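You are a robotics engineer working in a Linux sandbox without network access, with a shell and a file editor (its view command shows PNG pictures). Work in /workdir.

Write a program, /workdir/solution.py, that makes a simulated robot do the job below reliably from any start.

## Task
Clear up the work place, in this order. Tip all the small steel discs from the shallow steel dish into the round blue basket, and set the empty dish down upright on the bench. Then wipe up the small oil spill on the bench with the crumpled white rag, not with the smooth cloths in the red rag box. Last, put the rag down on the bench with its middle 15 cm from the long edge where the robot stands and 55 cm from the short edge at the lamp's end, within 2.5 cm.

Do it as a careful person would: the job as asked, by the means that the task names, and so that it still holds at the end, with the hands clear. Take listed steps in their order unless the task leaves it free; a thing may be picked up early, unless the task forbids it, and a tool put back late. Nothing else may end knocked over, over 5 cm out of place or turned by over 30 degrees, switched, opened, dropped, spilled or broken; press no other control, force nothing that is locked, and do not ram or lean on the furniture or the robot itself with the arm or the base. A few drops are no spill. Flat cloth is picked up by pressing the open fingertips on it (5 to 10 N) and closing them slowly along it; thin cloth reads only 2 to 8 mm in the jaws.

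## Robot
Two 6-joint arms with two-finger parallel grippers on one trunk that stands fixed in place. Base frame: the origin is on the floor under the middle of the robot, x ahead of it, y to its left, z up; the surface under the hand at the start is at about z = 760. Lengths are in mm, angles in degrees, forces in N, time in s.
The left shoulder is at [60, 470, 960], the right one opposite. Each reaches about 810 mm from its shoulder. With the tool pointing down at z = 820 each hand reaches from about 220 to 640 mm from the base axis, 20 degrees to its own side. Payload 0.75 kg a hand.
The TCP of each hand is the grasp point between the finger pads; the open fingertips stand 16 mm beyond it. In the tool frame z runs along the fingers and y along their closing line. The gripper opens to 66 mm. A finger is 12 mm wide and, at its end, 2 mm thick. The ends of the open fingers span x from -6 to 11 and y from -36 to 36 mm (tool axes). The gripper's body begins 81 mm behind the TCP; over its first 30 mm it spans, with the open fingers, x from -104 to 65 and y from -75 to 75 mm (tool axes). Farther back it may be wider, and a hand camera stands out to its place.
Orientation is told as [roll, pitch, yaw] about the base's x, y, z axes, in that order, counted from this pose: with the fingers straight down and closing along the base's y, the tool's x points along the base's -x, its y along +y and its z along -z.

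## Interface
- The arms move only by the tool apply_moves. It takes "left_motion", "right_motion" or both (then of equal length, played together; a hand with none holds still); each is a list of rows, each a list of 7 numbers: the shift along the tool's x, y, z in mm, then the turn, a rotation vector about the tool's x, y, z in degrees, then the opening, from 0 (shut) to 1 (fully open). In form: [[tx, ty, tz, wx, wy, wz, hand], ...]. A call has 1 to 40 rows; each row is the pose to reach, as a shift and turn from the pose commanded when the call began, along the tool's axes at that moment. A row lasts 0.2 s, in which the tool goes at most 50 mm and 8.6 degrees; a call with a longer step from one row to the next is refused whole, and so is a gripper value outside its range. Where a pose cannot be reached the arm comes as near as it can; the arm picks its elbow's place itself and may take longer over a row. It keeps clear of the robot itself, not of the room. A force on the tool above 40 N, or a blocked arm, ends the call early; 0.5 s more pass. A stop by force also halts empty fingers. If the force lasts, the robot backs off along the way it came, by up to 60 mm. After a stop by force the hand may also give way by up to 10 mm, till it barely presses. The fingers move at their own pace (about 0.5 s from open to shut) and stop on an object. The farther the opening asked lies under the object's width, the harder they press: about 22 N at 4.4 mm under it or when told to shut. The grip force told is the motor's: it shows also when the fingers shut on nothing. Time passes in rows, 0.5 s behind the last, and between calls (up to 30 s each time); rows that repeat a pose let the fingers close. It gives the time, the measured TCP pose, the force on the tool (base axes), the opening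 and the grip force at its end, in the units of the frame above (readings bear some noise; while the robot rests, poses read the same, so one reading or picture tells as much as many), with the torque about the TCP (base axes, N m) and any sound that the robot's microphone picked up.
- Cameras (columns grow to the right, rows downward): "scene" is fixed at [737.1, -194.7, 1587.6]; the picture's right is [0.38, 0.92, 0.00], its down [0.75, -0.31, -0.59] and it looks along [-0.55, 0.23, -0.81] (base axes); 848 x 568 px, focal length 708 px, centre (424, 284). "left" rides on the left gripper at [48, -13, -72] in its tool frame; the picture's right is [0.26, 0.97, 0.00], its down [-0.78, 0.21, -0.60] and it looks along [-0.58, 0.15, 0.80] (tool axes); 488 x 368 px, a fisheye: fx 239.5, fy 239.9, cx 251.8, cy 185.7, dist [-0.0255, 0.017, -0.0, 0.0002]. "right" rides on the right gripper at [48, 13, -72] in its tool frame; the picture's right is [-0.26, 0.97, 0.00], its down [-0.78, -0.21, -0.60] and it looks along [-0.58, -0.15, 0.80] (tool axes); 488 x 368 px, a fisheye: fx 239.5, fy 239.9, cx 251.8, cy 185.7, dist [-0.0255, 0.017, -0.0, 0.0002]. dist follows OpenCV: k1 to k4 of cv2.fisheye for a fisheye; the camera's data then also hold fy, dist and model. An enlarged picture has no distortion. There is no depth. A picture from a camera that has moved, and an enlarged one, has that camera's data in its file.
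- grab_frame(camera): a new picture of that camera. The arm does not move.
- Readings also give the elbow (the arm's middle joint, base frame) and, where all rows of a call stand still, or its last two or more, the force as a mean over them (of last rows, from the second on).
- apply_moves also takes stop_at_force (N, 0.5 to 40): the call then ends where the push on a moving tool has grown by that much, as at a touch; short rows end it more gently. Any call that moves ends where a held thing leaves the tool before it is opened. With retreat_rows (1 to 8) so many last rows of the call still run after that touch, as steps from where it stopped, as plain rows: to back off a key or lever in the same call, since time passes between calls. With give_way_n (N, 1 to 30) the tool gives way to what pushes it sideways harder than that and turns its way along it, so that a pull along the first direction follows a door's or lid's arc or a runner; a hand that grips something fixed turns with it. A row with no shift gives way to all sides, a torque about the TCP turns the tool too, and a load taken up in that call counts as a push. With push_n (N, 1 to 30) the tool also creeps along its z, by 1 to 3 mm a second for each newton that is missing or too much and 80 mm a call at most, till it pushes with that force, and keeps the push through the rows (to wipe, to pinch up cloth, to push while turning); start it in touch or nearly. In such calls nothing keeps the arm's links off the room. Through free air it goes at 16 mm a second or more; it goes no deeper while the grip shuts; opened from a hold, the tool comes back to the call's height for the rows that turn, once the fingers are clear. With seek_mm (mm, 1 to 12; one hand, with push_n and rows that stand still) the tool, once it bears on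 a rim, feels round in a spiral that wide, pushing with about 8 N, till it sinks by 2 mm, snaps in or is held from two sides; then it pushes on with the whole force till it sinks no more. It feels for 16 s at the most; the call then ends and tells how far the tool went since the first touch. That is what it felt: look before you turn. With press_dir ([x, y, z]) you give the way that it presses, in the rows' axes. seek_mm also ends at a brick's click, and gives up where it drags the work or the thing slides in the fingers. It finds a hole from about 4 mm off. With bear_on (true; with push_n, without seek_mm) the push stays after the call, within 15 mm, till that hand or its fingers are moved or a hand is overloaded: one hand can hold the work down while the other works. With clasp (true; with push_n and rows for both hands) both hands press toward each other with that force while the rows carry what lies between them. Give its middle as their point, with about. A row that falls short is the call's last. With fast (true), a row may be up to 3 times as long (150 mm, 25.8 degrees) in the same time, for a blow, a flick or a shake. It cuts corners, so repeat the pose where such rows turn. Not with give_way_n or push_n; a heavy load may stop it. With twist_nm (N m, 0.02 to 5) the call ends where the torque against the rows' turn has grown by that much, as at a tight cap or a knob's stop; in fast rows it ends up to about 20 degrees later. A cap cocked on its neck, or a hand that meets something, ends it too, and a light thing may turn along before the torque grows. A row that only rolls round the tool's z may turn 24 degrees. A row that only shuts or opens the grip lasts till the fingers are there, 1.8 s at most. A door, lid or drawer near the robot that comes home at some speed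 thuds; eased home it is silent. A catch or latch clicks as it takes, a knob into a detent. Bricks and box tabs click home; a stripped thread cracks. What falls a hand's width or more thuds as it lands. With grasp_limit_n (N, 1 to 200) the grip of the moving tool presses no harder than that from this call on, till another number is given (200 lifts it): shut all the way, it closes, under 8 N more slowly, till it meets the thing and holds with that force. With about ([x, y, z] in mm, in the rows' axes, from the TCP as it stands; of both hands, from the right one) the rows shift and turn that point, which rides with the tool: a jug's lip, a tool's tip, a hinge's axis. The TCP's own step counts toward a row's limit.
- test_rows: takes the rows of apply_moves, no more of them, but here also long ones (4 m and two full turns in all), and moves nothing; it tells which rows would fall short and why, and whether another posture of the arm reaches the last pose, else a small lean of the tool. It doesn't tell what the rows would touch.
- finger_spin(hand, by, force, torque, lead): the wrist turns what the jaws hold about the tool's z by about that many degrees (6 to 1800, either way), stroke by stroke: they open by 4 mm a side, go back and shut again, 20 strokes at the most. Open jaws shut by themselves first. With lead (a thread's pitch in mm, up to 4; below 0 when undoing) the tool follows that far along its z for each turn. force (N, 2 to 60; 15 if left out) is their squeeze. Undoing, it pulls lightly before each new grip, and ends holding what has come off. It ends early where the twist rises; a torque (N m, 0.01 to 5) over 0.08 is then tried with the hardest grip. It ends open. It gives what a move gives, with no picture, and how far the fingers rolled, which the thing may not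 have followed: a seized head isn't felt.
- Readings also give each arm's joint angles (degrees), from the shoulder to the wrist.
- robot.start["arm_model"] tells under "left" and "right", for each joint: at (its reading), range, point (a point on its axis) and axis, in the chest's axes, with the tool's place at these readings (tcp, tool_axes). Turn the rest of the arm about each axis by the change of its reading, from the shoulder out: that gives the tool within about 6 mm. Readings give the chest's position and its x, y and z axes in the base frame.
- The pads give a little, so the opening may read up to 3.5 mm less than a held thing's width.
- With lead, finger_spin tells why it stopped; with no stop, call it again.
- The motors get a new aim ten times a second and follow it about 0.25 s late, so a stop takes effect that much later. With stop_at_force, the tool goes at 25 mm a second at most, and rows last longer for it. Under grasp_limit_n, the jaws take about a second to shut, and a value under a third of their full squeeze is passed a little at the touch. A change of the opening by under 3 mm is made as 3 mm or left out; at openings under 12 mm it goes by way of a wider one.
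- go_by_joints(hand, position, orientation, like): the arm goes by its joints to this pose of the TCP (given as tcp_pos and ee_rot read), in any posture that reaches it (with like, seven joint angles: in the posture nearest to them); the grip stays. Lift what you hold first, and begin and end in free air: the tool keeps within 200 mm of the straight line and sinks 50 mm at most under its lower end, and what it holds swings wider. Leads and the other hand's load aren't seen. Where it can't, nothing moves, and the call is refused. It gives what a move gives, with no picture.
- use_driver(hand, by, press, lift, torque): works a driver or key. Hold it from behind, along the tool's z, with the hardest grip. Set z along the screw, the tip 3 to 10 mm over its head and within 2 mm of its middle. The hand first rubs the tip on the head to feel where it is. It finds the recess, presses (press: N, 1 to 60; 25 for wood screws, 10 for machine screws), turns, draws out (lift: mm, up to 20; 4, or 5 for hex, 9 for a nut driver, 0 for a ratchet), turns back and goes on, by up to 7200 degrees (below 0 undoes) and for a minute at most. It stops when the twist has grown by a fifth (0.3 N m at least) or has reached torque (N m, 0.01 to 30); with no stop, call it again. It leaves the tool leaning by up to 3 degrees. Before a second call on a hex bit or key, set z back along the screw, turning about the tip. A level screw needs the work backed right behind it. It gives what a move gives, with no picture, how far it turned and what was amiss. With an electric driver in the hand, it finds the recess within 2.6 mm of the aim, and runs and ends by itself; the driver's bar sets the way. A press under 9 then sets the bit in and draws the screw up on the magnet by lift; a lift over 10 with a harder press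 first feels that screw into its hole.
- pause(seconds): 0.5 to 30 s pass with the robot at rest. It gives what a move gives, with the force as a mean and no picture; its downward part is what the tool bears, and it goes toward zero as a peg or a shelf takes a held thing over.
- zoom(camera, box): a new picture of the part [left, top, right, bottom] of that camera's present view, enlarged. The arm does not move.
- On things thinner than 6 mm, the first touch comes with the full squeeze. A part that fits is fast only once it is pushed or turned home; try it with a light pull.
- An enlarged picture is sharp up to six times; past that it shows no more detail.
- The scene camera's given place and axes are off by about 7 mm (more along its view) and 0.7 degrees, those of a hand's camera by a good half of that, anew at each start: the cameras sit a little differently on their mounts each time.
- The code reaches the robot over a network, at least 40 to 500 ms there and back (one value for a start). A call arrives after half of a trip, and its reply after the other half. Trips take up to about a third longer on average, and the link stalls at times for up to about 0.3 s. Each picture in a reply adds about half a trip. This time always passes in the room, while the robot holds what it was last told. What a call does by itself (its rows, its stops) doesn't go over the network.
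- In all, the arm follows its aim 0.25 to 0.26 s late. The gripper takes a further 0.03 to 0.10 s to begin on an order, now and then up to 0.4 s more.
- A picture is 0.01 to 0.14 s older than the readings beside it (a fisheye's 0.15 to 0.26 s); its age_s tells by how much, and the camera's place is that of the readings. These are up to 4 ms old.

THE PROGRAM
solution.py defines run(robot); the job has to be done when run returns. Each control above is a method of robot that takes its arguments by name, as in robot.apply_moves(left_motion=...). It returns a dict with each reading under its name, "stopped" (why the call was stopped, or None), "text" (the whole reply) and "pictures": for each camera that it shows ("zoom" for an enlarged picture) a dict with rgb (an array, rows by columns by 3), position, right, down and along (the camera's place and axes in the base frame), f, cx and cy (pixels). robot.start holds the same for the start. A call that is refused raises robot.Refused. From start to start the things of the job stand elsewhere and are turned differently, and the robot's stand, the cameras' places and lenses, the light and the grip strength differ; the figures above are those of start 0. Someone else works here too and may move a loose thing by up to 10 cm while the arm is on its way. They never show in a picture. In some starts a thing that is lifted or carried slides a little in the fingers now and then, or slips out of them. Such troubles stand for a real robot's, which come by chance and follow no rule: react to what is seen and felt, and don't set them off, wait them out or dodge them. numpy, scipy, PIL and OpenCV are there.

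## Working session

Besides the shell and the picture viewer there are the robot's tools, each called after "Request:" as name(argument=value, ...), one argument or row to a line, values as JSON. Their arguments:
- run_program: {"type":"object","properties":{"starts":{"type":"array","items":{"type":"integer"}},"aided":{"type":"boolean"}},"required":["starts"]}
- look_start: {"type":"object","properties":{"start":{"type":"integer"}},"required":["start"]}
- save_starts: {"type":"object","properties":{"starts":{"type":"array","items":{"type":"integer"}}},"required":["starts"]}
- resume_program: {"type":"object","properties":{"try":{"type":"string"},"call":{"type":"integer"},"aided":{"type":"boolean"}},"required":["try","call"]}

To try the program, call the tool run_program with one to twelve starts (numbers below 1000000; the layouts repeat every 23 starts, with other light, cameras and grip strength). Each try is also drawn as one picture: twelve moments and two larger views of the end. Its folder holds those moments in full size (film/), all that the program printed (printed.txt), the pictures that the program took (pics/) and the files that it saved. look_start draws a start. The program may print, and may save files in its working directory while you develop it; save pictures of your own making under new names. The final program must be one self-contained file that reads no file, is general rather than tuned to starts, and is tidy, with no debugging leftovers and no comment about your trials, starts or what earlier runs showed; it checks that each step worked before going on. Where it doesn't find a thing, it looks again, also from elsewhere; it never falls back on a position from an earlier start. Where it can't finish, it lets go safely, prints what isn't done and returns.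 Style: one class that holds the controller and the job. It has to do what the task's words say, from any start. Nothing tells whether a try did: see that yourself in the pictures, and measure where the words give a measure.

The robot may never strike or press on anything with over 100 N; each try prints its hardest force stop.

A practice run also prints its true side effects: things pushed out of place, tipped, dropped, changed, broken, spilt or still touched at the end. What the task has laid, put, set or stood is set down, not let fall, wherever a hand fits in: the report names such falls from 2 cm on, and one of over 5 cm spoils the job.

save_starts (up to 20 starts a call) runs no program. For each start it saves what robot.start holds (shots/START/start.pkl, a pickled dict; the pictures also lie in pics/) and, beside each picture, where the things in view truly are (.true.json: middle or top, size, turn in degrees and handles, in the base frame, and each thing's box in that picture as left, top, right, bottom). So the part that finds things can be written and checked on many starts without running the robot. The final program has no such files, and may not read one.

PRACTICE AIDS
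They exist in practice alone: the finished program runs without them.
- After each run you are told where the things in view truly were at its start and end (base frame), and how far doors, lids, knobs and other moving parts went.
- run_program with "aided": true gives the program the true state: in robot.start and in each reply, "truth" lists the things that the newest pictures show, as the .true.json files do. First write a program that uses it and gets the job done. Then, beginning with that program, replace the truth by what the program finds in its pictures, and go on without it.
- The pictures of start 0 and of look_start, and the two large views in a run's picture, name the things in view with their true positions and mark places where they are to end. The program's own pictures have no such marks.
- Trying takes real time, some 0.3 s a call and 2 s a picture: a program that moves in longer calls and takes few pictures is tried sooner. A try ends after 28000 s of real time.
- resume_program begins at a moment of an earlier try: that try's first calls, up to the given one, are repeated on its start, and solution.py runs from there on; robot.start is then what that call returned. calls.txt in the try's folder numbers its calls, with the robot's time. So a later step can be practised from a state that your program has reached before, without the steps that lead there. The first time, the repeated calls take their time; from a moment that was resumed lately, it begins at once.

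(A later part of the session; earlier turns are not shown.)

```bash
cd /workdir; ls; ls dev; wc -l dev/core.py; cat dev/core.py
```

```text
dev
pics
runs
shots
solution.py
start0
an2.py
camerr.py
core.py
core_018.py
core_022.py
core_023.py
core_v1.py
d2308.py
drops.py
ev.py
ev2.py
exp1.py
exp2.py
fing.py
geo.py
grid.py
h.png
hold.py
hold2.py
jm.py
kin.py
lib0.py
m0.png
m12.png
m18.png
m6.png
mk.sh
moved.py
peek.py
pose.py
ragfit.pkl
ragfit.py
ragfit2.py
ragfit3.py
rapid.py
replay.py
sheet.py
summ.py
t.png
t_42.py
t_b.py
t_col.py
t_core.py
t_d.py
t_hold.py
t_in.py
t_n.py
t_o2.py
t_oil.py
t_p4.py
t_p5.py
t_pour.py
t_pour2.py
t_pour3.py
t_r2.py
t_r3.py
t_r4.py
t_rag.py
t_s.py
t_sp.py
t_v.py
t_w.py
tex.py
tips.py
wrap.py
1194 dev/core.py
"""Clear up the work place: tip the discs into the basket, wipe up the oil, lay the rag down.

The arms' readings are off by some degrees, so every picture also refines a filter that holds
the joint offsets, the camera mounts and the places of the bench's edges, the basket and the
dish. All poses below are true poses in that map; they become commands only when an arm moves.
Lengths are in mm, angles in degrees.
"""
from contextlib import suppress
from types import SimpleNamespace

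import cv2
import numpy as np
from scipy.ndimage import map_coordinates
from scipy.spatial.transform import Rotation

UP = np.array([0.0, 0.0, 1.0])
FINGERS_DOWN = np.diag([-1.0, 1.0, -1.0])
FULL_OPENING = 66.0
TIP_LENGTH = 16.0                           # fingertips beyond the TCP
TIP_CORNER = np.array([7.3, 34.0, 16.0])    # corner of an open fingertip, as the hand camera sees it
JOINTS = [0, 1, 3, 4, 5, 6]                 # the readings that belong to real joints

BENCH_Z = 760.0
FLAT_Z = BENCH_Z + 20.0                     # top of cloth and paper
CLUTTER_Z = BENCH_Z + 70.0                  # top of the other things on the bench
PLATFORM_X, PLATFORM_Z = 200.0, 848.0       # front and top of the robot's own platform
GOAL = (145.0, 548.0)                       # the rag's place, counted from where the bench's green ends
LARGEST_RAG = 24000.0                       # square millimetres
MOST_PASSES = 9                             # of the rag over the spill
CELL = 2.0                                  # grid of the map
CELLS = np.dstack(np.mgrid[100:800:CELL, -600:800:CELL])
RIMS = {"dish": (55.0, BENCH_Z + 23.0), "basket": (82.0, BENCH_Z + 62.0)}    # radius, height

# Outlines of the hand (body, bracket, camera, wrist), its open fingers and the dish, in their own axes.
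HAND = np.array([[x, y, z] for xs, ys, zs in (((-35, 35), (-75, 0, 75), (-81,)),
                                              ((-104, -70), (-25, 25), (-81, -111)),
                                              ((50, 78), (-35, 10), (-60, -95)),
                                              ((-40, 40), (-40, 40), (-205,)))
                 for x in xs for y in ys for z in zs], float)
FINGERS = np.array([[x, y, z] for xs, ys, z in (((-18, 33), (-68, 68), -42), ((0,), (-50, 50), -12))
                    for x in xs for y in ys], float)
DISH = np.array([[radius * np.cos(angle), radius * np.sin(angle), z]
                 for angle in np.radians(range(0, 360, 30)) for radius, z in ((45, 0), (55, 23))])
DISH_FLARE = 25.0                           # lean of its wall
DISH_OPENING, DISH_RELEASE = 44.0, 28.0     # the jaws' gap on coming over the wall, and just before and after the grip
LOW_CARRY, HIGH_CARRY = 28.0, 105.0         # the dish's height over bare bench, and over the things on it
GENTLE_GRIP, FULL_GRIP = 12.0, 200.0        # newtons; a hard grip jerks the dish and flips discs out of it
DISC_RADIUS = 10.0
DISC_OPENING = 36.0

# Layout of the filter's state. Each arm has joint offsets, a camera mount error and some play.
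ARM_STATE = {"left": 0, "right": 18}
OFFSETS, MOUNT, PLAY = np.arange(6), np.arange(6, 12), np.arange(12, 18)
MAP_STATE = {"long": [36], "short": [37], "basket": [39, 40], "dish": [41, 42]}
SKEW = 38
PLAY_SPREAD = np.array([2.0, 2.0, 2.5, 0.3, 0.3, 0.2])
ARM_SPREAD = np.r_[1.2, 2.0, 2.5, 2.5, 3.5, 3.5, 3.5, 3.5, 5.0, 0.3, 0.3, 0.3, PLAY_SPREAD]
UNKNOWN = 300.0


def turn(degrees):
    """Rotation matrix of a rotation vector."""
    return cv2.Rodrigues(np.radians(np.asarray(degrees, float)))[0]


def turn_of(axes):
    """Rotation vector of a rotation matrix."""
    return Rotation.from_matrix(axes).as_rotvec(degrees=True)


def frame(axes, origin):
    pose = np.eye(4)
    pose[:3, :3], pose[:3, 3] = axes, origin
    return pose


def place(pose, points):
    """Points given in the frame `pose`, told in the base frame."""
    return np.asarray(points, float) @ pose[:3, :3].T + pose[:3, 3]


def shifted(pose, by):
    return frame(pose[:3, :3], pose[:3, 3] + by)


def unit(vectors):
    return vectors / (np.linalg.norm(vectors, axis=-1, keepdims=True) + 1e-12)


def heading(degrees):
    return np.array([np.cos(np.radians(degrees)), np.sin(np.radians(degrees)), 0.0])


def ring(centre, radii, z):
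    """Points on level circles, ten degrees apart."""
    return np.array([np.r_[centre, z] + radius * heading(angle) for radius in radii for angle in range(0, 360, 10)])


def tool_at(xy, z, yaw=0.0, pitch=0.0):
    """Pose of a tool that points down, leant back by `pitch` and then turned by `yaw`."""
    return frame(turn(UP * yaw) @ turn([0, pitch, 0]) @ FINGERS_DOWN, [xy[0], xy[1], z])


def between(first, last, step, step_turn):
    """Evenly spaced poses that lead from `first` to `last`."""
    way, swing = last[:3, 3] - first[:3, 3], turn_of(last[:3, :3] @ first[:3, :3].T)
    count = int(np.ceil(max(np.linalg.norm(way) / step, np.linalg.norm(swing) / step_turn, 1)))
    return [frame(turn(swing * t) @ first[:3, :3], first[:3, 3] + way * t)
            for t in np.arange(1, count + 1) / count]


def dish_grip():
    """Pose of the tool, in the dish's axes, with its jaws flat on the flared wall."""
    axes = turn([0, DISH_FLARE, 0]) @ turn(UP * -90) @ FINGERS_DOWN
    height = DISH_RELEASE / 2 * np.sin(np.radians(DISH_FLARE))
    return frame(axes, [47.5, 0, height] - TIP_LENGTH * axes[:, 2])


def dish_at(xy, side, lift=0.0):
    """Pose of the upright dish whose gripped side faces the heading `side`."""
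    return frame(turn(UP * side), [xy[0], xy[1], BENCH_Z + lift])


def lens_angle(angle, dist):
    square = angle * angle
    return angle * (1 + square * (dist[0] + square * (dist[1] + square * (dist[2] + square * dist[3]))))


def project(view, points):
    """Pixels at which a picture shows these points."""
    local = (np.asarray(points, float) - view.pose[:3, 3]) @ view.pose[:3, :3]
    if view.dist is None:
        flat = local[..., :2] / np.maximum(local[..., 2:], 1e-3)
    else:
        aside = np.linalg.norm(local[..., :2], axis=-1, keepdims=True) + 1e-9
        flat = local[..., :2] / aside * lens_angle(np.arctan2(aside, local[..., 2:]), view.dist)
    return flat * view.focal + view.centre


def sight_lines(view, pixels):
    """Directions of these pixels in the camera's own axes."""
    flat = (np.asarray(pixels, float) - view.centre) / view.focal
    if view.dist is None:
        return unit(np.concatenate([flat, np.ones_like(flat[..., :1])], -1))
    bent = np.linalg.norm(flat, axis=-1, keepdims=True) + 1e-9
    angle = bent
    for _ in range(4):
        angle = angle * bent / lens_angle(angle, view.dist)
    return np.concatenate([flat / bent * np.sin(angle), np.cos(angle)], -1)


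def on_level(camera, lines, z):
    """Where sight lines meet the level z; those that pass over it land far away."""
    rays = lines @ camera[:3, :3].T
    return camera[:2, 3] + rays[..., :2] * (camera[2, 3] - z) / np.maximum(-rays[..., 2:], 1e-3)


def edge_points(view, channel, z, least):
    """Sub-pixel edges of a channel, laid on the level z, with the direction in which it rises."""
    smooth = cv2.GaussianBlur(channel, (0, 0), 1.0)
    slope = np.dstack([cv2.Sobel(smooth, -1, 1, 0), cv2.Sobel(smooth, -1, 0, 1)]) / 8
    size = np.linalg.norm(slope, axis=2)
    rows, cols = np.nonzero((size > least) & ~view.hidden)
    pixels, across, here = np.c_[cols, rows], unit(slope[rows, cols]), size[rows, cols]
    back, ahead = (map_coordinates(size, (pixels + s * across).T[::-1], order=1) for s in (-1, 1))
    peak = (here >= back) & (here > ahead)
    offset = 0.5 * (back - ahead)[peak] / (back - 2 * here + ahead)[peak]
    across = across[peak]
    pixels = pixels[peak] + 0.5 + offset[:, None] * across
    lines = sight_lines(view, pixels)
    points = on_level(view.pose, lines, z)
    step, along = (on_level(view.pose, sight_lines(view, pixels + d), z) - points
                   for d in (across, across[:, ::-1] * [-1, 1]))
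    normals = unit(along[:, ::-1] * [-1, 1])
    grain = np.sum(step * normals, 1)
    steep = lines @ view.pose[2, :3] < -0.35
    return SimpleNamespace(lines=lines[steep], points=points[steep], grain=np.abs(grain)[steep],
                           normals=(normals * np.sign(grain)[:, None])[steep], z=z)


def some_of(edges, chosen, most=30):
    index = np.flatnonzero(chosen)
    index = index[np.argsort(np.arctan2(*(edges.points[index] - edges.points[index].mean(0) + 1e-3).T))]
    index = index[np.linspace(0, len(index) - 1, min(most, len(index))).astype(int)]
    return SimpleNamespace(lines=edges.lines[index], points=edges.points[index],
                           grain=edges.grain[index], z=edges.z)


def circles(edges, radius):
    """Circles of about this radius whose edges rise inward: (share of the round seen, centre, edges)."""
    votes = edges.points + radius * edges.normals
    counts, xs, ys = np.histogram2d(*votes.T, bins=[np.arange(100, 900, 4), np.arange(-700, 900, 4)],
                                    weights=np.minimum(edges.grain, 3))
    counts = cv2.GaussianBlur(counts, (0, 0), 1.2)
    found = []
    for _ in range(5):
        row, col = np.unravel_index(counts.argmax(), counts.shape)
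        cv2.circle(counts, (int(col), int(row)), 10, 0, -1)
        centre, size = np.array([xs[row], ys[col]]) + 2.0, radius
        for gate in (9, 6, 4, 2.5, 2, 2):
            inward = unit(centre - edges.points)
            off = np.linalg.norm(centre - edges.points, axis=1) - size
            on = (np.abs(off) < gate) & (np.sum(inward * edges.normals, 1) > 0.96)
            system = np.r_[np.c_[-inward[on], np.ones(on.sum())], np.eye(3) * 0.3]
            change = np.linalg.lstsq(system, np.r_[off[on], 0, 0, 0.3 * (radius - size)], rcond=None)[0]
            centre, size = centre + change[:2], size + change[2]
        sectors, members = np.unique(np.degrees(np.arctan2(*inward[on].T)) // 10, return_counts=True)
        share = np.sum(members * np.median(edges.grain[on]) > 0.08 * radius) / 36 if on.any() else 0
        if share > 0.3 and abs(size / radius - 1) < 0.08:
            found.append((share, centre, some_of(edges, on)))
    return sorted(found, key=lambda circle: -circle[0])


def border(edges, inward, top):
    """The straight edge that has all of the bench's `top` on its side `inward` (an angle), or None."""
    facing = edges.normals @ heading(inward)[:2] > 0.95
    best, most = None, 30
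    for angle in inward + np.arange(-9, 9.1, 0.5):
        normal = heading(angle)[:2]
        depth = edges.points @ normal
        near = facing & (np.abs(depth - np.percentile(top @ normal, 0.1)) < 20)
        for level in np.unique(np.round(depth[near] / 2) * 2):
            on = near & (np.abs(depth - level) < 1 + 0.5 * edges.grain)
            if on.sum() > most and np.ptp(edges.points[on] @ heading(angle + 90)[:2]) > 120:
                best, most = on, on.sum()
    return None if best is None else some_of(edges, best)


def colours(rgb):
    """Masks of the bench's green, the basket's blue and of white or grey."""
    red, green, blue = cv2.GaussianBlur(rgb.astype(np.float32), (0, 0), 0.8).transpose(2, 0, 1)
    return SimpleNamespace(
        bench=(green - red > 0.2 * green + 8) & (np.abs(blue - green) < 0.45 * (green - red)),
        blue=(blue - green > 0.17 * blue + 5) & (blue - red > 0.3 * blue),
        white=(red > 80) & (np.abs(green - red) < 0.19 * green) & (np.abs(blue - green) < 0.2 * green))


def cell_of(points):
    """Row and column of the map's cell at each point."""
    cells = ((np.asarray(points)[..., :2] - CELLS[0, 0]) / CELL).astype(int)
    return tuple(cells.clip(0, np.array(CELLS.shape[:2]) - 1).T)


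def disc(radius):
    """A round kernel on the map's cells."""
    size = 2 * round(radius / CELL) + 1
    return cv2.getStructuringElement(cv2.MORPH_ELLIPSE, (size, size))


def grown(mask, by):
    return cv2.dilate(mask.astype(np.uint8), disc(by)) > 0


def opened(mask, by):
    return cv2.morphologyEx(mask.astype(np.uint8), cv2.MORPH_OPEN, disc(by)) > 0


def closed(mask, by):
    return cv2.morphologyEx(mask.astype(np.uint8), cv2.MORPH_CLOSE, disc(by)) > 0


def depth_in(mask):
    """For each cell, the distance to the nearest cell outside the mask."""
    return cv2.distanceTransform(mask.astype(np.uint8), cv2.DIST_L2, 5) * CELL


def patches(mask, cores, reach, bench, shown):
    """Share a mask out among the cores within `reach`, and tell what borders on each part."""
    if not cores.any():
        return
    apart, nearest = cv2.distanceTransformWithLabels((~cores).astype(np.uint8), cv2.DIST_L2, 5)
    for label in np.unique(nearest):
        cells = mask & (nearest == label) & (apart * CELL <= reach)
        if cells.any():
            fringe = grown(cells, 8) & ~grown(cells, 4)
            yield SimpleNamespace(points=CELLS[cells], centre=CELLS[cells].mean(0), area=cells.sum() * CELL ** 2,
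                                  on_bench=(bench & shown)[fringe].mean(), cut=1 - shown[fringe].mean())


def outermost_disc(points):
    """The middle of the disc that lies most by itself among these cells."""
    apart = np.linalg.norm(points[:, None] - points, axis=2)
    return points[np.argmax(np.sum((apart < DISC_RADIUS) - 0.2 * (apart < 2 * DISC_RADIUS), axis=1))]


class ClearUp:
    def __init__(self, robot):
        self.robot = robot
        self.mishaps = (RuntimeError, ValueError, IndexError, cv2.error, robot.Refused)
        self.reading = robot.start
        self.model = robot.start["arm_model"]
        self.chest = np.array(robot.start["chest position"], float)
        self.aim = {hand: self.read_pose(hand) for hand in ARM_STATE}
        self.opening = {hand: 1.0 for hand in ARM_STATE}
        self.last_look = dict(self.aim)
        self.mount_known = set()
        self.mapped = set()
        self.tops = np.full(CELLS.shape[:2], CLUTTER_Z)
        self.holding = {hand: None for hand in ARM_STATE}
        self.paper = np.zeros(CELLS.shape[:2], bool)
        self.trail = []
        self.undone = set()
        self.spill = self.rag = None
        self.passes = 0
        self.rag_laid = False
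        self.state = np.zeros(43)
        self.cover = np.diag(np.r_[ARM_SPREAD, ARM_SPREAD, UNKNOWN, UNKNOWN, 3.0, [UNKNOWN] * 4] ** 2)
        for hand in ARM_STATE:
            self.assume_small_tip_error(hand)

    # Kinematics

    def read_pose(self, hand):
        axes = Rotation.from_euler("xyz", self.reading[hand + "_ee_rot"], degrees=True).as_matrix()
< truncated lines 388-972 >
...asket"][1] + 22 - place(dish, DISH)[:, 2].min())))
        return poses

    def plan_pour(self, start):
        for lip_side in (-135, -120, -105, -90):
            for toward in (40, 50, 60, 70, 80, 30):
                poses = self.pour_poses(lip_side, toward)
                way = between(start, shifted(poses[0], UP * 20), 40, 8) + poses
                if self.joint_path("left", way + [shifted(pose, UP * 30) for pose in poses[::-1]], None):
                    return poses
        raise RuntimeError("the basket is out of reach")

    def watch_basket(self):
        """Set the right hand's camera where it sees the basket beside the pouring hand, else look with the left."""
        for x, y, yaw in ((-20, -290, 78), (30, -250, 95), (-70, -300, 60)):
            self.travel("right", tool_at(self.where("basket") + [x, y], BENCH_Z + 240, yaw))
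            if "basket" in self.look("right", ("basket", "long")).seen:
                return
        self.find("basket")

    def pour(self, side):
        """Lift the held dish, tip it over the basket, and bring it back the same way to just over the bench."""
        home, basket = self.where("dish"), self.where("basket")
        raised = dish_at(home, side, HIGH_CARRY) @ dish_grip()
        poses = self.plan_pour(raised)
        self.move("left", [raised, shifted(poses[0], UP * 20), poses[3]], step=22, step_turn=7, grasp_limit_n=GENTLE_GRIP)
        self.trail.append(home)
        self.look("right", ("basket",), at_rest=True)
        if np.linalg.norm(self.where("basket") - basket) > 12:
            raise RuntimeError("the basket was moved")
        self.move("left", poses[5:12:2] + poses[12:], step=20, step_turn=8.4)
        back = [shifted(pose, UP * 25) for pose in poses[-3::-2]]
        self.move("left", back + [raised, dish_at(home, side, LOW_CARRY) @ dish_grip()], step=30, step_turn=8.4)

    def dish_spot(self):
        """A free place for the dish that is out of the rag's way."""
        return self.free_spot(self.goal() + [80, 165], 75, np.linalg.norm(CELLS - self.goal(), axis=2) > 170)

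    def set_dish_down(self, spot):
        """Carry the held dish to a spot, low where the way is free, and let go of it on the bench."""
        dish = self.tool("left") @ np.linalg.inv(dish_grip())
        here, side = dish[:2, 3], np.degrees(np.arctan2(dish[1, 0], dish[0, 0]))
        end_side = self.grip_side(spot, (side + 90) % 360 - 90)
        free = self.room(BENCH_Z)[cell_of(np.linspace(here, spot, 20))].min() > RIMS["dish"][0]
        lift = LOW_CARRY if free and dish[2, 3] < BENCH_Z + 2 * LOW_CARRY else HIGH_CARRY
        stages = [dish_at(here, side, lift), dish_at(spot, end_side, lift), dish_at(spot, end_side, 10)]
        self.move("left", [stage @ dish_grip() for stage in stages], step=30, step_turn=7)
        self.press("left", 2)
        if not self.holds("left"):
            raise RuntimeError("the dish has left the fingers")
        self.set_jaws("left", DISH_RELEASE / FULL_OPENING)
        self.holding["left"] = None
        self.relocate("dish", spot)
        away = shifted(self.aim["left"], -60 * self.aim["left"][:3, 2] + 10 * UP)
        self.play("left", between(self.aim["left"], away, 12, 6) + between(away, shifted(away, UP * 70), 25, 6))
        self.set_jaws("left", 1, 1)

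    def empty_dish(self):
        """Pour until the dish stands empty and upright at its spot."""
        for _ in range(5):
            full = self.discs_in_dish(self.find("dish", 170))
            if not full and np.linalg.norm(self.where("dish") - self.dish_spot()) < 50:
                return
            if full:
                self.watch_basket()
            side = self.grasp_dish()
            if full:
                self.pour(side)
            self.set_dish_down(self.dish_spot())
        raise RuntimeError("discs stay in the dish")

    def fetch_disc(self, xy):
        """Go for one of the discs that a close look shows round a place; tells whether there was one."""
        hand, pose = self.hand_for(xy)
        self.park("right" if hand == "left" else "left")
        self.travel(hand, shifted(pose, UP * 130))
        self.move(hand, [shifted(pose, UP * 75)], step=15)
        discs = [outermost_disc(patch.points) for patch in self.stray_discs(self.look(hand, ("basket", "long")))
                 if np.linalg.norm(patch.centre - xy) < 50]
        free = [disc for disc in discs if self.inside("basket", disc) < -DISC_RADIUS]
        if not free:
            if discs:
                self.undone.add("put in a disc that lies under the basket's rim")
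            return False
        pose = self.hand_for(free[0], [hand])[1]
        hover = pose @ frame(np.eye(3), [0, 0, -70])
        self.move(hand, [hover, shifted(pose, UP * 8)], step=10, opening=DISC_OPENING / FULL_OPENING)
        self.centre_over(hand, pose[:2, 3], 3)
        self.press(hand, 4)
        self.holding[hand] = "disc"
        self.close_along_bench(hand, 4)
        self.nudge(hand, hover[:3, 3] - pose[:3, 3], 15)
        self.let_go(hand)
        return True

    def lay_disc_in(self, hand):
        """Let go of the held disc just over the basket's floor."""
        poses = [self.facing(hand, self.where("basket"), 42, pitch) for pitch in (0, -8, -16, -24)]
        low = next((pose for pose in poses if self.at_ease(hand, shifted(pose, UP * 100))), poses[-1])
        self.rise(hand, 135)
        self.move(hand, [shifted(low, UP * 90), low], step=20)
        self.set_jaws(hand, DISC_OPENING / FULL_OPENING)
        self.rise(hand, 135)

    def gather_discs(self):
        """Look along the dish's way and round the basket for discs that fell beside it, and put them in."""
        self.park("right")
        for xy in [*self.trail, self.where("basket") + [-110, -20], self.where("basket")]:
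            for patch in self.stray_discs(self.look_down_on("left", xy)):
                if all(self.fetch_disc(patch.centre) for _ in range(14)):
                    raise RuntimeError("discs stay beside the basket")

    # The rag

    def note_spill_and_rag(self, view):
        """Keep the places of the spill and the rag where a picture shows them whole."""
        spills = [patch for patch in self.oil_in(view)[0] if patch.area > 400 and patch.cut < 0.05
                  and np.linalg.norm(patch.centre - view.pose[:2, 3]) < 280]
        if spills:
            self.spill = max(spills, key=lambda patch: patch.area)
        rag = self.rag_in(view)
        if rag is not None:
            self.rag = rag.centre

    def find_spill(self):
        """Look over the right of the bench for the spill and the rag."""
        edge = self.where("long")[0]
        stations = ((150, -100, 190, 45, 5), (130, -130, 190, 0, 18), (120, -30, 220, 20, 12), (140, -230, 230, 0, 12),
                    (200, -120, 250, 70, 10))
        for count, (x, y, height, yaw, pitch) in enumerate(stations, 1):
            self.travel("right", tool_at((edge + x, y), BENCH_Z + height, yaw, pitch))
            self.note_spill_and_rag(self.look("right", ("basket", "long")))
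            if count >= 2 and self.spill is not None and self.rag is not None:
                return
        raise RuntimeError("the spill was not found" if self.spill is None else "the rag was not found")

    def pinch_rag(self, hand):
        """Press the open fingertips on the rag's middle, close them slowly and lift."""
        for least in (0.7, 0.45, 0.2):
            pose = self.hand_for(self.rag, [hand])[1]
            self.move(hand, [shifted(pose, UP * 54)], step=35)
            view = self.look(hand)
            if np.mean(np.r_[0, self.sample(view, view.colours.white, ring(self.rag, [8, 16], BENCH_Z + 8))]) > least:
                break
            self.find_rag(hand)
        else:
            raise RuntimeError("the rag was not found from close by")
        self.move(hand, [shifted(pose, UP * 10)], step=10)
        self.press(hand, 6)
        self.holding[hand], self.rag_laid = "rag", False
        self.close_along_bench(hand, 7)
        self.nudge(hand, UP * 125, 20)
        if not self.holds(hand):
            raise RuntimeError("the fingers missed the rag")

    def lay_rag(self, hand, xy):
        """Lower the held rag onto a place and let go of it there."""
        pose = self.hand_for(xy, [hand])[1]
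        self.rise(hand, 130)
        self.move(hand, [shifted(pose, UP * 114)], step=25)
        self.move(hand, [shifted(pose, UP * 8)], step=15)
        self.centre_over(hand, pose[:2, 3], 6)
        if not self.holds(hand):
            raise RuntimeError("the rag has left the fingers")
        self.set_jaws(hand, 1)
        self.holding[hand], self.rag, self.rag_laid = None, xy, True
        self.rise(hand, 135)

    def wipe(self, oil, margin=14.0):
        """Rub the held rag to and fro over these points in close lanes, from the other side at each pass."""
        outward = unit(oil.mean(0) - self.shoulder("right")[:2])
        pose = self.hand_for(oil.mean(0), ["right"], np.max((oil - oil.mean(0)) @ outward) + 2 * margin)[1]
        across = unit(pose[:2, 1])
        along = np.array([across[1], -across[0]]) * (1 if self.passes % 2 else -1)
        depth, width = (oil - oil.mean(0)) @ along, (oil - oil.mean(0)) @ across
        corners = []
        for lane, level in enumerate(np.arange(depth.min() - margin / 2, depth.max() + margin + 3, 6.0)):
            near = width[np.abs(depth - level) <= np.abs(depth - level).min() + margin]
            ends = [near.min() - margin, near.max() + margin][::1 if lane % 2 else -1]
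            corners += [shifted(pose, [*(level * along + end * across), 3]) for end in ends]
        self.move("right", [shifted(corners[0], UP * 100), shifted(corners[0], UP * 6)], step=25)
        self.press("right", 6)
        lift = self.aim["right"][2, 3] - self.aims_along("right", corners[:1], 50)[-1][2, 3]
        self.press("right", 6, [shifted(aim, UP * lift) for aim in self.aims_along("right", corners, 14)])
        self.nudge("right", UP * 125, 25)
        if not self.holds("right"):
            raise RuntimeError("the rag has left the fingers")

    def oil_traces(self):
        """The points at and round the spill's place that still show oil."""
        for offset in ((25, -115), (-10, -130), (60, -100)):
            self.move("right", [tool_at(self.spill.centre + offset, BENCH_Z + 135)])
            found, shown = self.oil_in(self.close_view("right", self.spill.centre), speck=0)
            if shown[cell_of(self.spill.points)].mean() > 0.95:
                return [patch.points for patch in found
                        if patch.cut < 0.1 and np.linalg.norm(patch.centre - self.spill.centre) < 70]
        raise RuntimeError("the wiped place could not be seen")

    def hand_over_spot(self):
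        """A free place for the rag that both arms reach."""
        return self.free_spot([self.where("long")[0] + 85, 0], 75, self.inside("dish", CELLS) < -80)

    def wipe_up(self):
        """Wipe with the right hand until two looks in a row show no oil, and leave the rag for the left hand."""
        self.park("left")
        if not self.passes:
            self.find_spill()
        self.find_rag("right")
        self.pinch_rag("right")
        traces, clean_looks = [], 0
        while clean_looks < 2:
            self.passes += 1
            self.wipe(np.concatenate([self.spill.points, *traces]))
            if self.passes >= 2:
                traces = self.oil_traces()
                clean_looks = 0 if traces else clean_looks + 1
            if self.passes >= MOST_PASSES:
                break
        if traces:
            self.undone.add("wipe off a last trace of oil")
        self.lay_rag("right", self.hand_over_spot())

    def put_rag_away(self):
        """Lay the rag on its place, anew if it is seen to lie off it."""
        for allowed in (10, 10, 12, 14, 18):
            hand = self.hand_for(self.rag)[0]
            self.park("right" if hand == "left" else "left")
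            miss = self.find_rag(hand).centre - self.goal()
            if self.rag_laid and np.linalg.norm(miss) < allowed:
                return
            self.pinch_rag(hand)
            self.lay_rag(hand, self.goal() if hand == "left" else self.hand_over_spot())
        raise RuntimeError("the rag does not stay on its place")

    # The job

    def let_go(self, hand):
        """Set down what a hand still holds, note where it lost a thing, and lift the open hand clear."""
        thing, self.holding[hand] = self.holding[hand], None
        tool = self.tool(hand)
        if thing == "dish":
            self.trail.append(place(tool, np.linalg.inv(dish_grip())[:3, 3])[:2])
            if self.holds(hand):
                self.set_dish_down(self.free_spot(self.where("dish"), 70))
            else:
                self.relocate("dish", self.trail[-1])
        elif thing == "rag":
            self.rag = tool[:2, 3]
            if self.holds(hand):
                self.lay_rag(hand, self.free_spot(self.rag, 70))
        elif thing == "disc" and self.holds(hand):
            self.lay_disc_in(hand)
        elif self.holds(hand):
            for _ in range(3):
                self.press(hand, 2)
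            self.set_jaws(hand, DISH_OPENING / FULL_OPENING)
        self.rise(hand, 135)
        if self.opening[hand] < 1:
            self.set_jaws(hand, 1, 1)

    def attempt(self, step, tries):
        """Run a step; after a mishap let go and begin it anew. Returns the last mishap, or None."""
        for _ in range(tries):
            try:
                return step()
            except self.mishaps as error:
                mishap = str(error) or type(error).__name__
            for hand in [*ARM_STATE] * 2:
                with suppress(*self.mishaps):
                    self.let_go(hand)
        return mishap

    def run(self):
        for hand in ARM_STATE:
            self.rag_in(self.take_in(hand, self.robot.start["pictures"][hand], ("basket", "dish", "long")))
        steps = ((self.survey, 2, "look over the bench"),
                 (self.empty_dish, 5, "empty the dish into the basket and set it down"),
                 (self.gather_discs, 5, "make sure that no disc lies beside the basket"),
                 (self.wipe_up, 6, "wipe up the oil"),
                 (self.put_rag_away, 6, "put the rag on its place"))
        for index, (step, tries, what) in enumerate(steps):
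            mishap = self.attempt(step, tries)
            if mishap:
                print(f"Could not {what}: {mishap}.")
                self.undone.add(what)
            if mishap and step != self.gather_discs:
                self.undone.update(later for *_, later in steps[index:])
                break
        for hand in ARM_STATE:
            self.attempt(lambda: self.park(hand), 2)
        if self.undone:
            print("Not done: " + "; ".join(sorted(self.undone)) + ".")


def run(robot):
    ClearUp(robot).run()
```

```bash
cd /workdir; sed -n 295,620p dev/core.py
```

```text
        self.last_look = dict(self.aim)
        self.mount_known = set()
        self.mapped = set()
        self.tops = np.full(CELLS.shape[:2], CLUTTER_Z)
        self.holding = {hand: None for hand in ARM_STATE}
        self.paper = np.zeros(CELLS.shape[:2], bool)
        self.trail = []
        self.undone = set()
        self.spill = self.rag = None
        self.passes = 0
        self.rag_laid = False
        self.state = np.zeros(43)
        self.cover = np.diag(np.r_[ARM_SPREAD, ARM_SPREAD, UNKNOWN, UNKNOWN, 3.0, [UNKNOWN] * 4] ** 2)
        for hand in ARM_STATE:
            self.assume_small_tip_error(hand)

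    # Kinematics

    def read_pose(self, hand):
        axes = Rotation.from_euler("xyz", self.reading[hand + "_ee_rot"], degrees=True).as_matrix()
        return frame(axes @ FINGERS_DOWN, self.reading[hand + "_tcp_pos"])

    def read_joints(self, hand):
        return np.array(self.reading[hand + "_joint angles"], float)[JOINTS]

    def forward(self, hand, joints):
        """The tool's pose at these joint angles, and its change for a degree of each joint."""
        model, pose = self.model[hand], frame(np.eye(3), self.chest)
        axes, points = [], []
        for index, angle in zip(JOINTS, joints):
            axis, point = unit(np.array(model["axis"][index])), np.array(model["point"][index])
            axes.append(pose[:3, :3] @ axis)
            points.append(place(pose, point))
            swing = turn(axis * (angle - model["at"][index]))
            pose = pose @ frame(swing, point - swing @ point)
        pose = pose @ frame(turn(turn_of(np.transpose(model["tool_axes"]))), model["tcp"])
        return pose, np.c_[np.radians(np.cross(axes, pose[:3, 3] - np.array(points))), axes].T

    def inverse(self, hand, target, joints=None):
        """Joint angles near `joints` (or with the elbow up) that reach a pose, or None."""
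        if joints is None:
            reach = target[:3, 3] - self.shoulder(hand)
            side = -1 if hand == "left" else 1
            waist = side * np.degrees(np.arctan2(reach[1], reach[0]))
            yaw = np.degrees(np.arctan2(-target[0, 1], target[1, 1]))
            joints = np.array([waist, 15, 95, 0, 70, (waist - side * yaw + 180) % 360 - 180])
        for _ in range(40):
            pose, jacobian = self.forward(hand, joints)
            miss = np.r_[target[:3, 3] - pose[:3, 3], turn_of(target[:3, :3] @ pose[:3, :3].T)]
            if np.abs(miss).max() < 0.1:
                low, high = np.array(self.model[hand]["range"])[JOINTS].T
                return joints if np.all((joints > low + 6) & (joints < high - 6)) and joints[2] > 22 else None
            change = np.linalg.solve(jacobian.T @ jacobian + 0.002 * np.eye(6), jacobian.T @ miss)
            joints = joints + change * min(1, 20 / np.abs(change).max())
        return None

    def shoulder(self, hand):
        return self.chest + self.model[hand]["point"][1]

    def true_pose(self, hand, joints, read, state):
        """Where the tool truly is when it reads `read` at these joint angles."""
        arm = state[ARM_STATE[hand]:]
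        pose = self.forward(hand, joints + arm[OFFSETS])[0] @ np.linalg.inv(self.forward(hand, joints)[0]) @ read
        return frame(turn(arm[PLAY][3:]) @ pose[:3, :3], pose[:3, 3] + arm[PLAY][:3])

    def tool(self, hand):
        return self.true_pose(hand, self.read_joints(hand), self.read_pose(hand), self.state)

    def joints_for(self, hand, pose, near=None):
        """The joint readings at which the tool truly has this pose, or None."""
        arm = self.state[ARM_STATE[hand]:]
        bare = frame(turn(-arm[PLAY][3:]) @ pose[:3, :3], pose[:3, 3] - arm[PLAY][:3])
        joints = self.inverse(hand, bare, None if near is None else near + arm[OFFSETS])
        return None if joints is None else joints - arm[OFFSETS]

    def at_ease(self, hand, pose):
        """Whether a pose is in reach with the wrist neither straight nor wound up."""
        joints = self.joints_for(hand, pose)
        return joints is not None and joints[4] > 28 and abs(joints[5]) < 155

    def joint_path(self, hand, poses, near):
        """Joint readings along a row of close poses, or None where the arm cannot follow smoothly."""
        path = []
        for pose in poses:
            joints = self.joints_for(hand, pose, near)
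            if joints is None or (path and np.abs(joints - near).max() > 25):
                return None
            path.append(joints)
            near = joints
        return path

    # The filter

    def assume_small_tip_error(self, hand):
        """The joints' offsets turn the tool by degrees but shift it by only some millimetres."""
        side = 1 if hand == "left" else -1
        jacobian = self.forward(hand, self.inverse(hand, tool_at((380, 150 * side), BENCH_Z + 150)))[1]
        index = ARM_STATE[hand] + OFFSETS
        self.fuse(lambda state: jacobian[:3] @ state[index] / 7.0, index)

    def fuse(self, misfit, index, gate=np.inf):
        """Update the state by a misfit (in standard deviations) unless it surprises by over `gate`."""
        state, cover = self.state.copy(), self.cover
        for _ in range(3):
            miss, jacobian = misfit(state), np.zeros((len(misfit(state)), len(state)))
            for i in index:
                jacobian[:, i] = (misfit(state + 0.01 * np.eye(len(state))[i]) - miss) / 0.01
            news = jacobian @ (state - self.state) - miss
            spread = jacobian @ cover @ jacobian.T + np.eye(len(miss))
            gain = np.linalg.solve(spread, jacobian @ cover).T
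            state = self.state + gain @ news
        if news @ np.linalg.solve(spread, news) > gate:
            return False
        cover = cover - gain @ spread @ gain.T
        self.state, self.cover = state, (cover + cover.T) / 2
        return True

    def relocate(self, name, position):
        """Start a thing's place in the map afresh."""
        index = MAP_STATE[name]
        self.cover[index, :] = self.cover[:, index] = 0
        self.cover[index, index] = UNKNOWN ** 2
        self.state[index] = position

    def where(self, name):
        return self.state[MAP_STATE[name]].copy()

    def inside(self, name, points, state=None):
        """How far points lie inside an edge of the bench or a rim."""
        state = self.state if state is None else state
        if name in RIMS:
            return RIMS[name][0] - np.linalg.norm(points - state[MAP_STATE[name]], axis=-1)
        inward = heading(state[SKEW] + (0 if name == "long" else -90))[:2]
        return points @ inward - state[MAP_STATE[name][0]]

    def camera_pose(self, view, state):
        mount = state[ARM_STATE[view.hand] + MOUNT]
        mounted = frame(turn(mount[3:]) @ view.mounted[:3, :3], view.mounted[:3, 3] + mount[:3])
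        return self.true_pose(view.hand, view.joints, view.read, state) @ mounted

    def fuse_edges(self, view, name, edges):
        """Refine the map and the arm's errors by one thing's edges. A rim may have been moved."""
        def misfit(state):
            points = on_level(self.camera_pose(view, state), edges.lines, edges.z)
            return self.inside(name, points, state) / edges.grain

        index = np.r_[ARM_STATE[view.hand] + np.arange(18), MAP_STATE[name], SKEW]
        fused = name in self.mapped and self.fuse(misfit, index, gate=30)
        if not fused and (name in RIMS or name not in self.mapped):
            self.relocate(name, edges.centre if name in RIMS else
                          self.where(name) + self.inside(name, edges.points).mean())
            fused = self.fuse(misfit, index, gate=30)
        view.pose = self.camera_pose(view, self.state)
        return fused

    def fuse_fingertips(self, view):
        """Find the camera's place on the hand from the corners of the open fingertips."""
        corners, seen = TIP_CORNER * [[1, -1, 1], [1, 1, 1]], []
        tool = self.tool(view.hand)
        light = cv2.GaussianBlur(view.rgb.max(2).astype(np.float32), (0, 0), 0.7)
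        for corner in corners:
            guess, beyond = project(view, place(tool, [corner, corner + [1, 0, 1]]))
            left, top = np.round(guess).astype(int) - 32
            patch = cv2.resize(light[top:top + 64, left:left + 64], None, fx=4, fy=4)
            dark, bright = np.percentile(patch, [8, 60])
            finger = cv2.morphologyEx((patch < dark + 0.4 * (bright - dark)).astype(np.uint8), cv2.MORPH_OPEN,
                                      cv2.getStructuringElement(cv2.MORPH_ELLIPSE, (9, 9)))
            count, labels, stats, _ = cv2.connectedComponentsWithStats(finger)
            if count < 2 or bright - dark < 35:
                return
            pixels = np.argwhere(labels == 1 + stats[1:, cv2.CC_STAT_AREA].argmax())[:, ::-1]
            out = pixels @ unit(beyond - guess)
            seen.append((pixels[out > out.max() - 1.5].mean(0) + 0.5) / 4 + [left, top])

        def misfit(state):
            camera = SimpleNamespace(**{**vars(view), "pose": self.camera_pose(view, state)})
            tips = place(self.true_pose(view.hand, view.joints, view.read, state), corners)
            return (project(camera, tips) - seen).ravel()

        if self.fuse(misfit, ARM_STATE[view.hand] + MOUNT, gate=20):
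            self.mount_known.add(view.hand)
            view.pose = self.camera_pose(view, self.state)

    # Seeing

    def view_of(self, hand, picture):
        """A hand camera's picture with its true pose and the mask of what the hand hides."""
        read = self.read_pose(hand)
        given = frame(turn(turn_of(np.c_[picture["right"], picture["down"], picture["along"]])), picture["position"])
        view = SimpleNamespace(
            hand=hand, rgb=picture["rgb"], joints=self.read_joints(hand), read=read, seen=set(),
            mounted=np.linalg.inv(read) @ given, centre=np.array([picture["cx"], picture["cy"]]),
            focal=np.array([picture["f"], picture.get("fy", picture["f"])]),
            dist=picture["dist"] if picture.get("model") == "fisheye" else None)
        view.pose = self.camera_pose(view, self.state)
        if hand not in self.mount_known and view.dist is not None and self.opening[hand] == 1:
            self.fuse_fingertips(view)
        hidden = np.zeros(view.rgb.shape[:2], np.uint8)
        half = self.reading[hand + "_width"] / 2
        for side in (-1, 1):
            finger = [[x, side * (half + y), z]
                      for low, high, thick, z in ((-5, 9, 4, 18), (-18, 33, 35, -42), (-25, 30, 45, -62))
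                      for x in (low, high) for y in (-1, thick)]
            outline = project(view, place(self.tool(hand), finger)).clip(-1e4, 1e4)
            cv2.fillConvexPoly(hidden, cv2.convexHull(outline.astype(np.int32)), 1)
        margin = 9 if hand in self.mount_known else 35
        view.hidden = cv2.dilate(hidden, np.ones((margin, margin), np.uint8), borderValue=1) > 0
        if view.dist is not None:
            rows, cols = np.indices(hidden.shape)
            view.hidden |= (np.hypot(cols - view.centre[0], rows - view.centre[1]) > 245) | (rows > 0.9 * len(rows))
        view.colours = colours(view.rgb)
        return view

    def register(self, view, names):
        """Find these things in a picture and refine the map, and with it the picture's pose."""
        now, before = view.read, self.last_look[view.hand]
        moved = np.linalg.norm(now[:3, 3] - before[:3, 3]) + 3 * np.linalg.norm(turn_of(now[:3, :3] @ before[:3, :3].T))
        keep, index = np.exp(-0.02 - moved / 400), ARM_STATE[view.hand] + PLAY
        self.last_look[view.hand] = now
        self.state[index] *= keep
        self.cover[index, :] *= keep
        self.cover[:, index] *= keep
        self.cover[index, index] += (1 - keep ** 2) * PLAY_SPREAD ** 2
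        view.pose = self.camera_pose(view, self.state)
        for name in names:
            edges = self.find_rim(view, name) if name in RIMS else self.find_border(view, name)
            if edges is not None and self.fuse_edges(view, name, edges):
                view.seen.add(name)
                self.mapped.add(name)

    def find_border(self, view, name):
        red, green, _ = view.rgb.astype(np.float32).transpose(2, 0, 1)
        plain = cv2.erode((view.colours.bench & ~view.hidden).astype(np.uint8), np.ones((3, 3), np.uint8))
        lines = sight_lines(view, np.argwhere(plain)[::5, ::-1] + 0.5)
        top = on_level(view.pose, lines[lines @ view.pose[2, :3] < -0.3], BENCH_Z)
        if len(top) < 500:
            return None
        return border(edge_points(view, green - red, BENCH_Z, 5), 0 if name == "long" else -90, top)

    def find_rim(self, view, name):
        radius, z = RIMS[name]
        red, green, blue = view.rgb.astype(np.float32).transpose(2, 0, 1)
        edges = edge_points(view, red - green if name == "dish" else blue - green, z, 4)
        for share, centre, rim in circles(edges, radius):
            if np.median(rim.grain) > 3.5 or (name in self.mapped and np.linalg.norm(centre - self.where(name)) > 200):
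                continue
            if name == "dish":
                inner = self.sample(view, view.colours.white, ring(centre, [0.3 * radius, 0.6 * radius], z))
            else:
                inner = self.sample(view, view.colours.blue, ring(centre, [0.95 * radius], z))
            outer = self.sample(view, view.colours.bench, ring(centre, [radius + 4], z))
            if len(inner) > 8 and inner.mean() > 0.5 and share > 0.6 * outer.sum() / 36:
                rim.centre = centre
                return rim
        return None

    @staticmethod
    def sample(view, image, points):
        """An image's values at those of the points that the picture shows."""
        cols, rows = np.floor(project(view, points)).T
        shown = (rows >= 0) & (rows < image.shape[0]) & (cols >= 0) & (cols < image.shape[1])
        rows, cols = rows[shown].astype(int), cols[shown].astype(int)
        return image[rows, cols][~view.hidden[rows, cols]]

    @staticmethod
    def from_above(view, image, z):
        """An image laid onto the map's cells at the level z, and the mask of the cells that it shows."""
        points = np.dstack([CELLS, np.full(CELLS.shape[:2], z)])
        pixels = (project(view, points) - 0.5).astype(np.float32)
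        shown = cv2.remap((~view.hidden).astype(np.uint8), pixels, None, cv2.INTER_NEAREST) > 0
        steep = unit(points - view.pose[:3, 3])[..., 2] < -0.4
        return cv2.remap(image.astype(np.float32), pixels, None, cv2.INTER_LINEAR), shown & steep

    def take_in(self, hand, picture, names):
        view = self.view_of(hand, picture)
        self.register(view, names)
        for colour, top in ((view.colours.bench, BENCH_Z), (view.colours.white, FLAT_Z)):
            share, shown = self.from_above(view, colour, BENCH_Z)
            self.tops[shown & (share > 0.5) & (self.tops > top)] = top
        return view

    def look(self, hand, names=("basket", "dish", "long", "short"), at_rest=False):
        if not at_rest:
            self.call("pause", seconds=0.5)
        return self.take_in(hand, self.robot.grab_frame(camera=hand)["pictures"][hand], names)

    def close_view(self, hand, xy):
        """An enlarged picture of the bench round a place."""
        view = self.look(hand, ("basket", "long"))
        pixels = project(view, ring(xy, [75], BENCH_Z))
        box = np.r_[pixels.min(0), pixels.max(0)].clip(0, np.tile(view.rgb.shape[1::-1], 2))
        return self.view_of(hand, self.robot.zoom(camera=hand, box=box.astype(int).tolist())["pictures"]["zoom"])

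    def discs_in_dish(self, view):
        """Whether the small dark holes of discs show on the dish's floor."""
        holes = cv2.morphologyEx(cv2.GaussianBlur(view.rgb.max(2), (0, 0), 0.8), cv2.MORPH_BLACKHAT, np.ones((9, 9)))
        holes, shown = self.from_above(view, holes, BENCH_Z + 6)
        return bool(np.any(holes[shown & (self.inside("dish", CELLS) > 18)] > 28))

    def stray_discs(self, view):
        """Patches of one or some discs on what has been bare bench."""
        return [patch for patch in self.white_things(view, BENCH_Z + 2, 12)
                if 120 < patch.area < 4000 and patch.on_bench > 0.4 and patch.cut < 0.3
                and self.inside("basket", patch.centre) < 25 and self.inside("long", patch.centre) > 0
                and np.linalg.norm(patch.centre - view.pose[:2, 3]) < 280
                and np.mean(self.tops[cell_of(patch.points)] == BENCH_Z) > 0.8]

    def white_things(self, view, z, thinnest, known=False):
        """White patches, parted wherever they are thinner than `thinnest`; `known` cells count as bench."""
        white, shown = self.from_above(view, view.colours.white, z)
        bench = (self.from_above(view, view.colours.bench, z)[0] > 0.5) | known
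        at_rim = CELLS + (view.pose[:2, 3] - CELLS) * (RIMS["dish"][1] - z) / (view.pose[2, 3] - z)
        beside_dish = np.maximum(self.inside("dish", CELLS), self.inside("dish", at_rim)) < -6
        white = (white > 0.5) & shown & beside_dish & (self.inside("long", CELLS) > -25)
        white = closed(white, 4) & np.logical_not(known)
        return list(patches(white, depth_in(white) >= thinnest / 2, 1.1 * thinnest, bench, shown))

    def rag_in(self, view, near=None):
        """The rag: a white patch on the bench that is smaller than a sheet of paper.

        Near the place where it was, it may also be bunched up or lie partly on paper that was seen before.
        """
        searches = [(40, False, 7000, 0.7), (64, False, 7000, 0.7)]
        if near is not None:
            searches.append((16, grown(self.paper, 8), 2000, 0.5))
        for thinnest, known, least, bare in searches:
```

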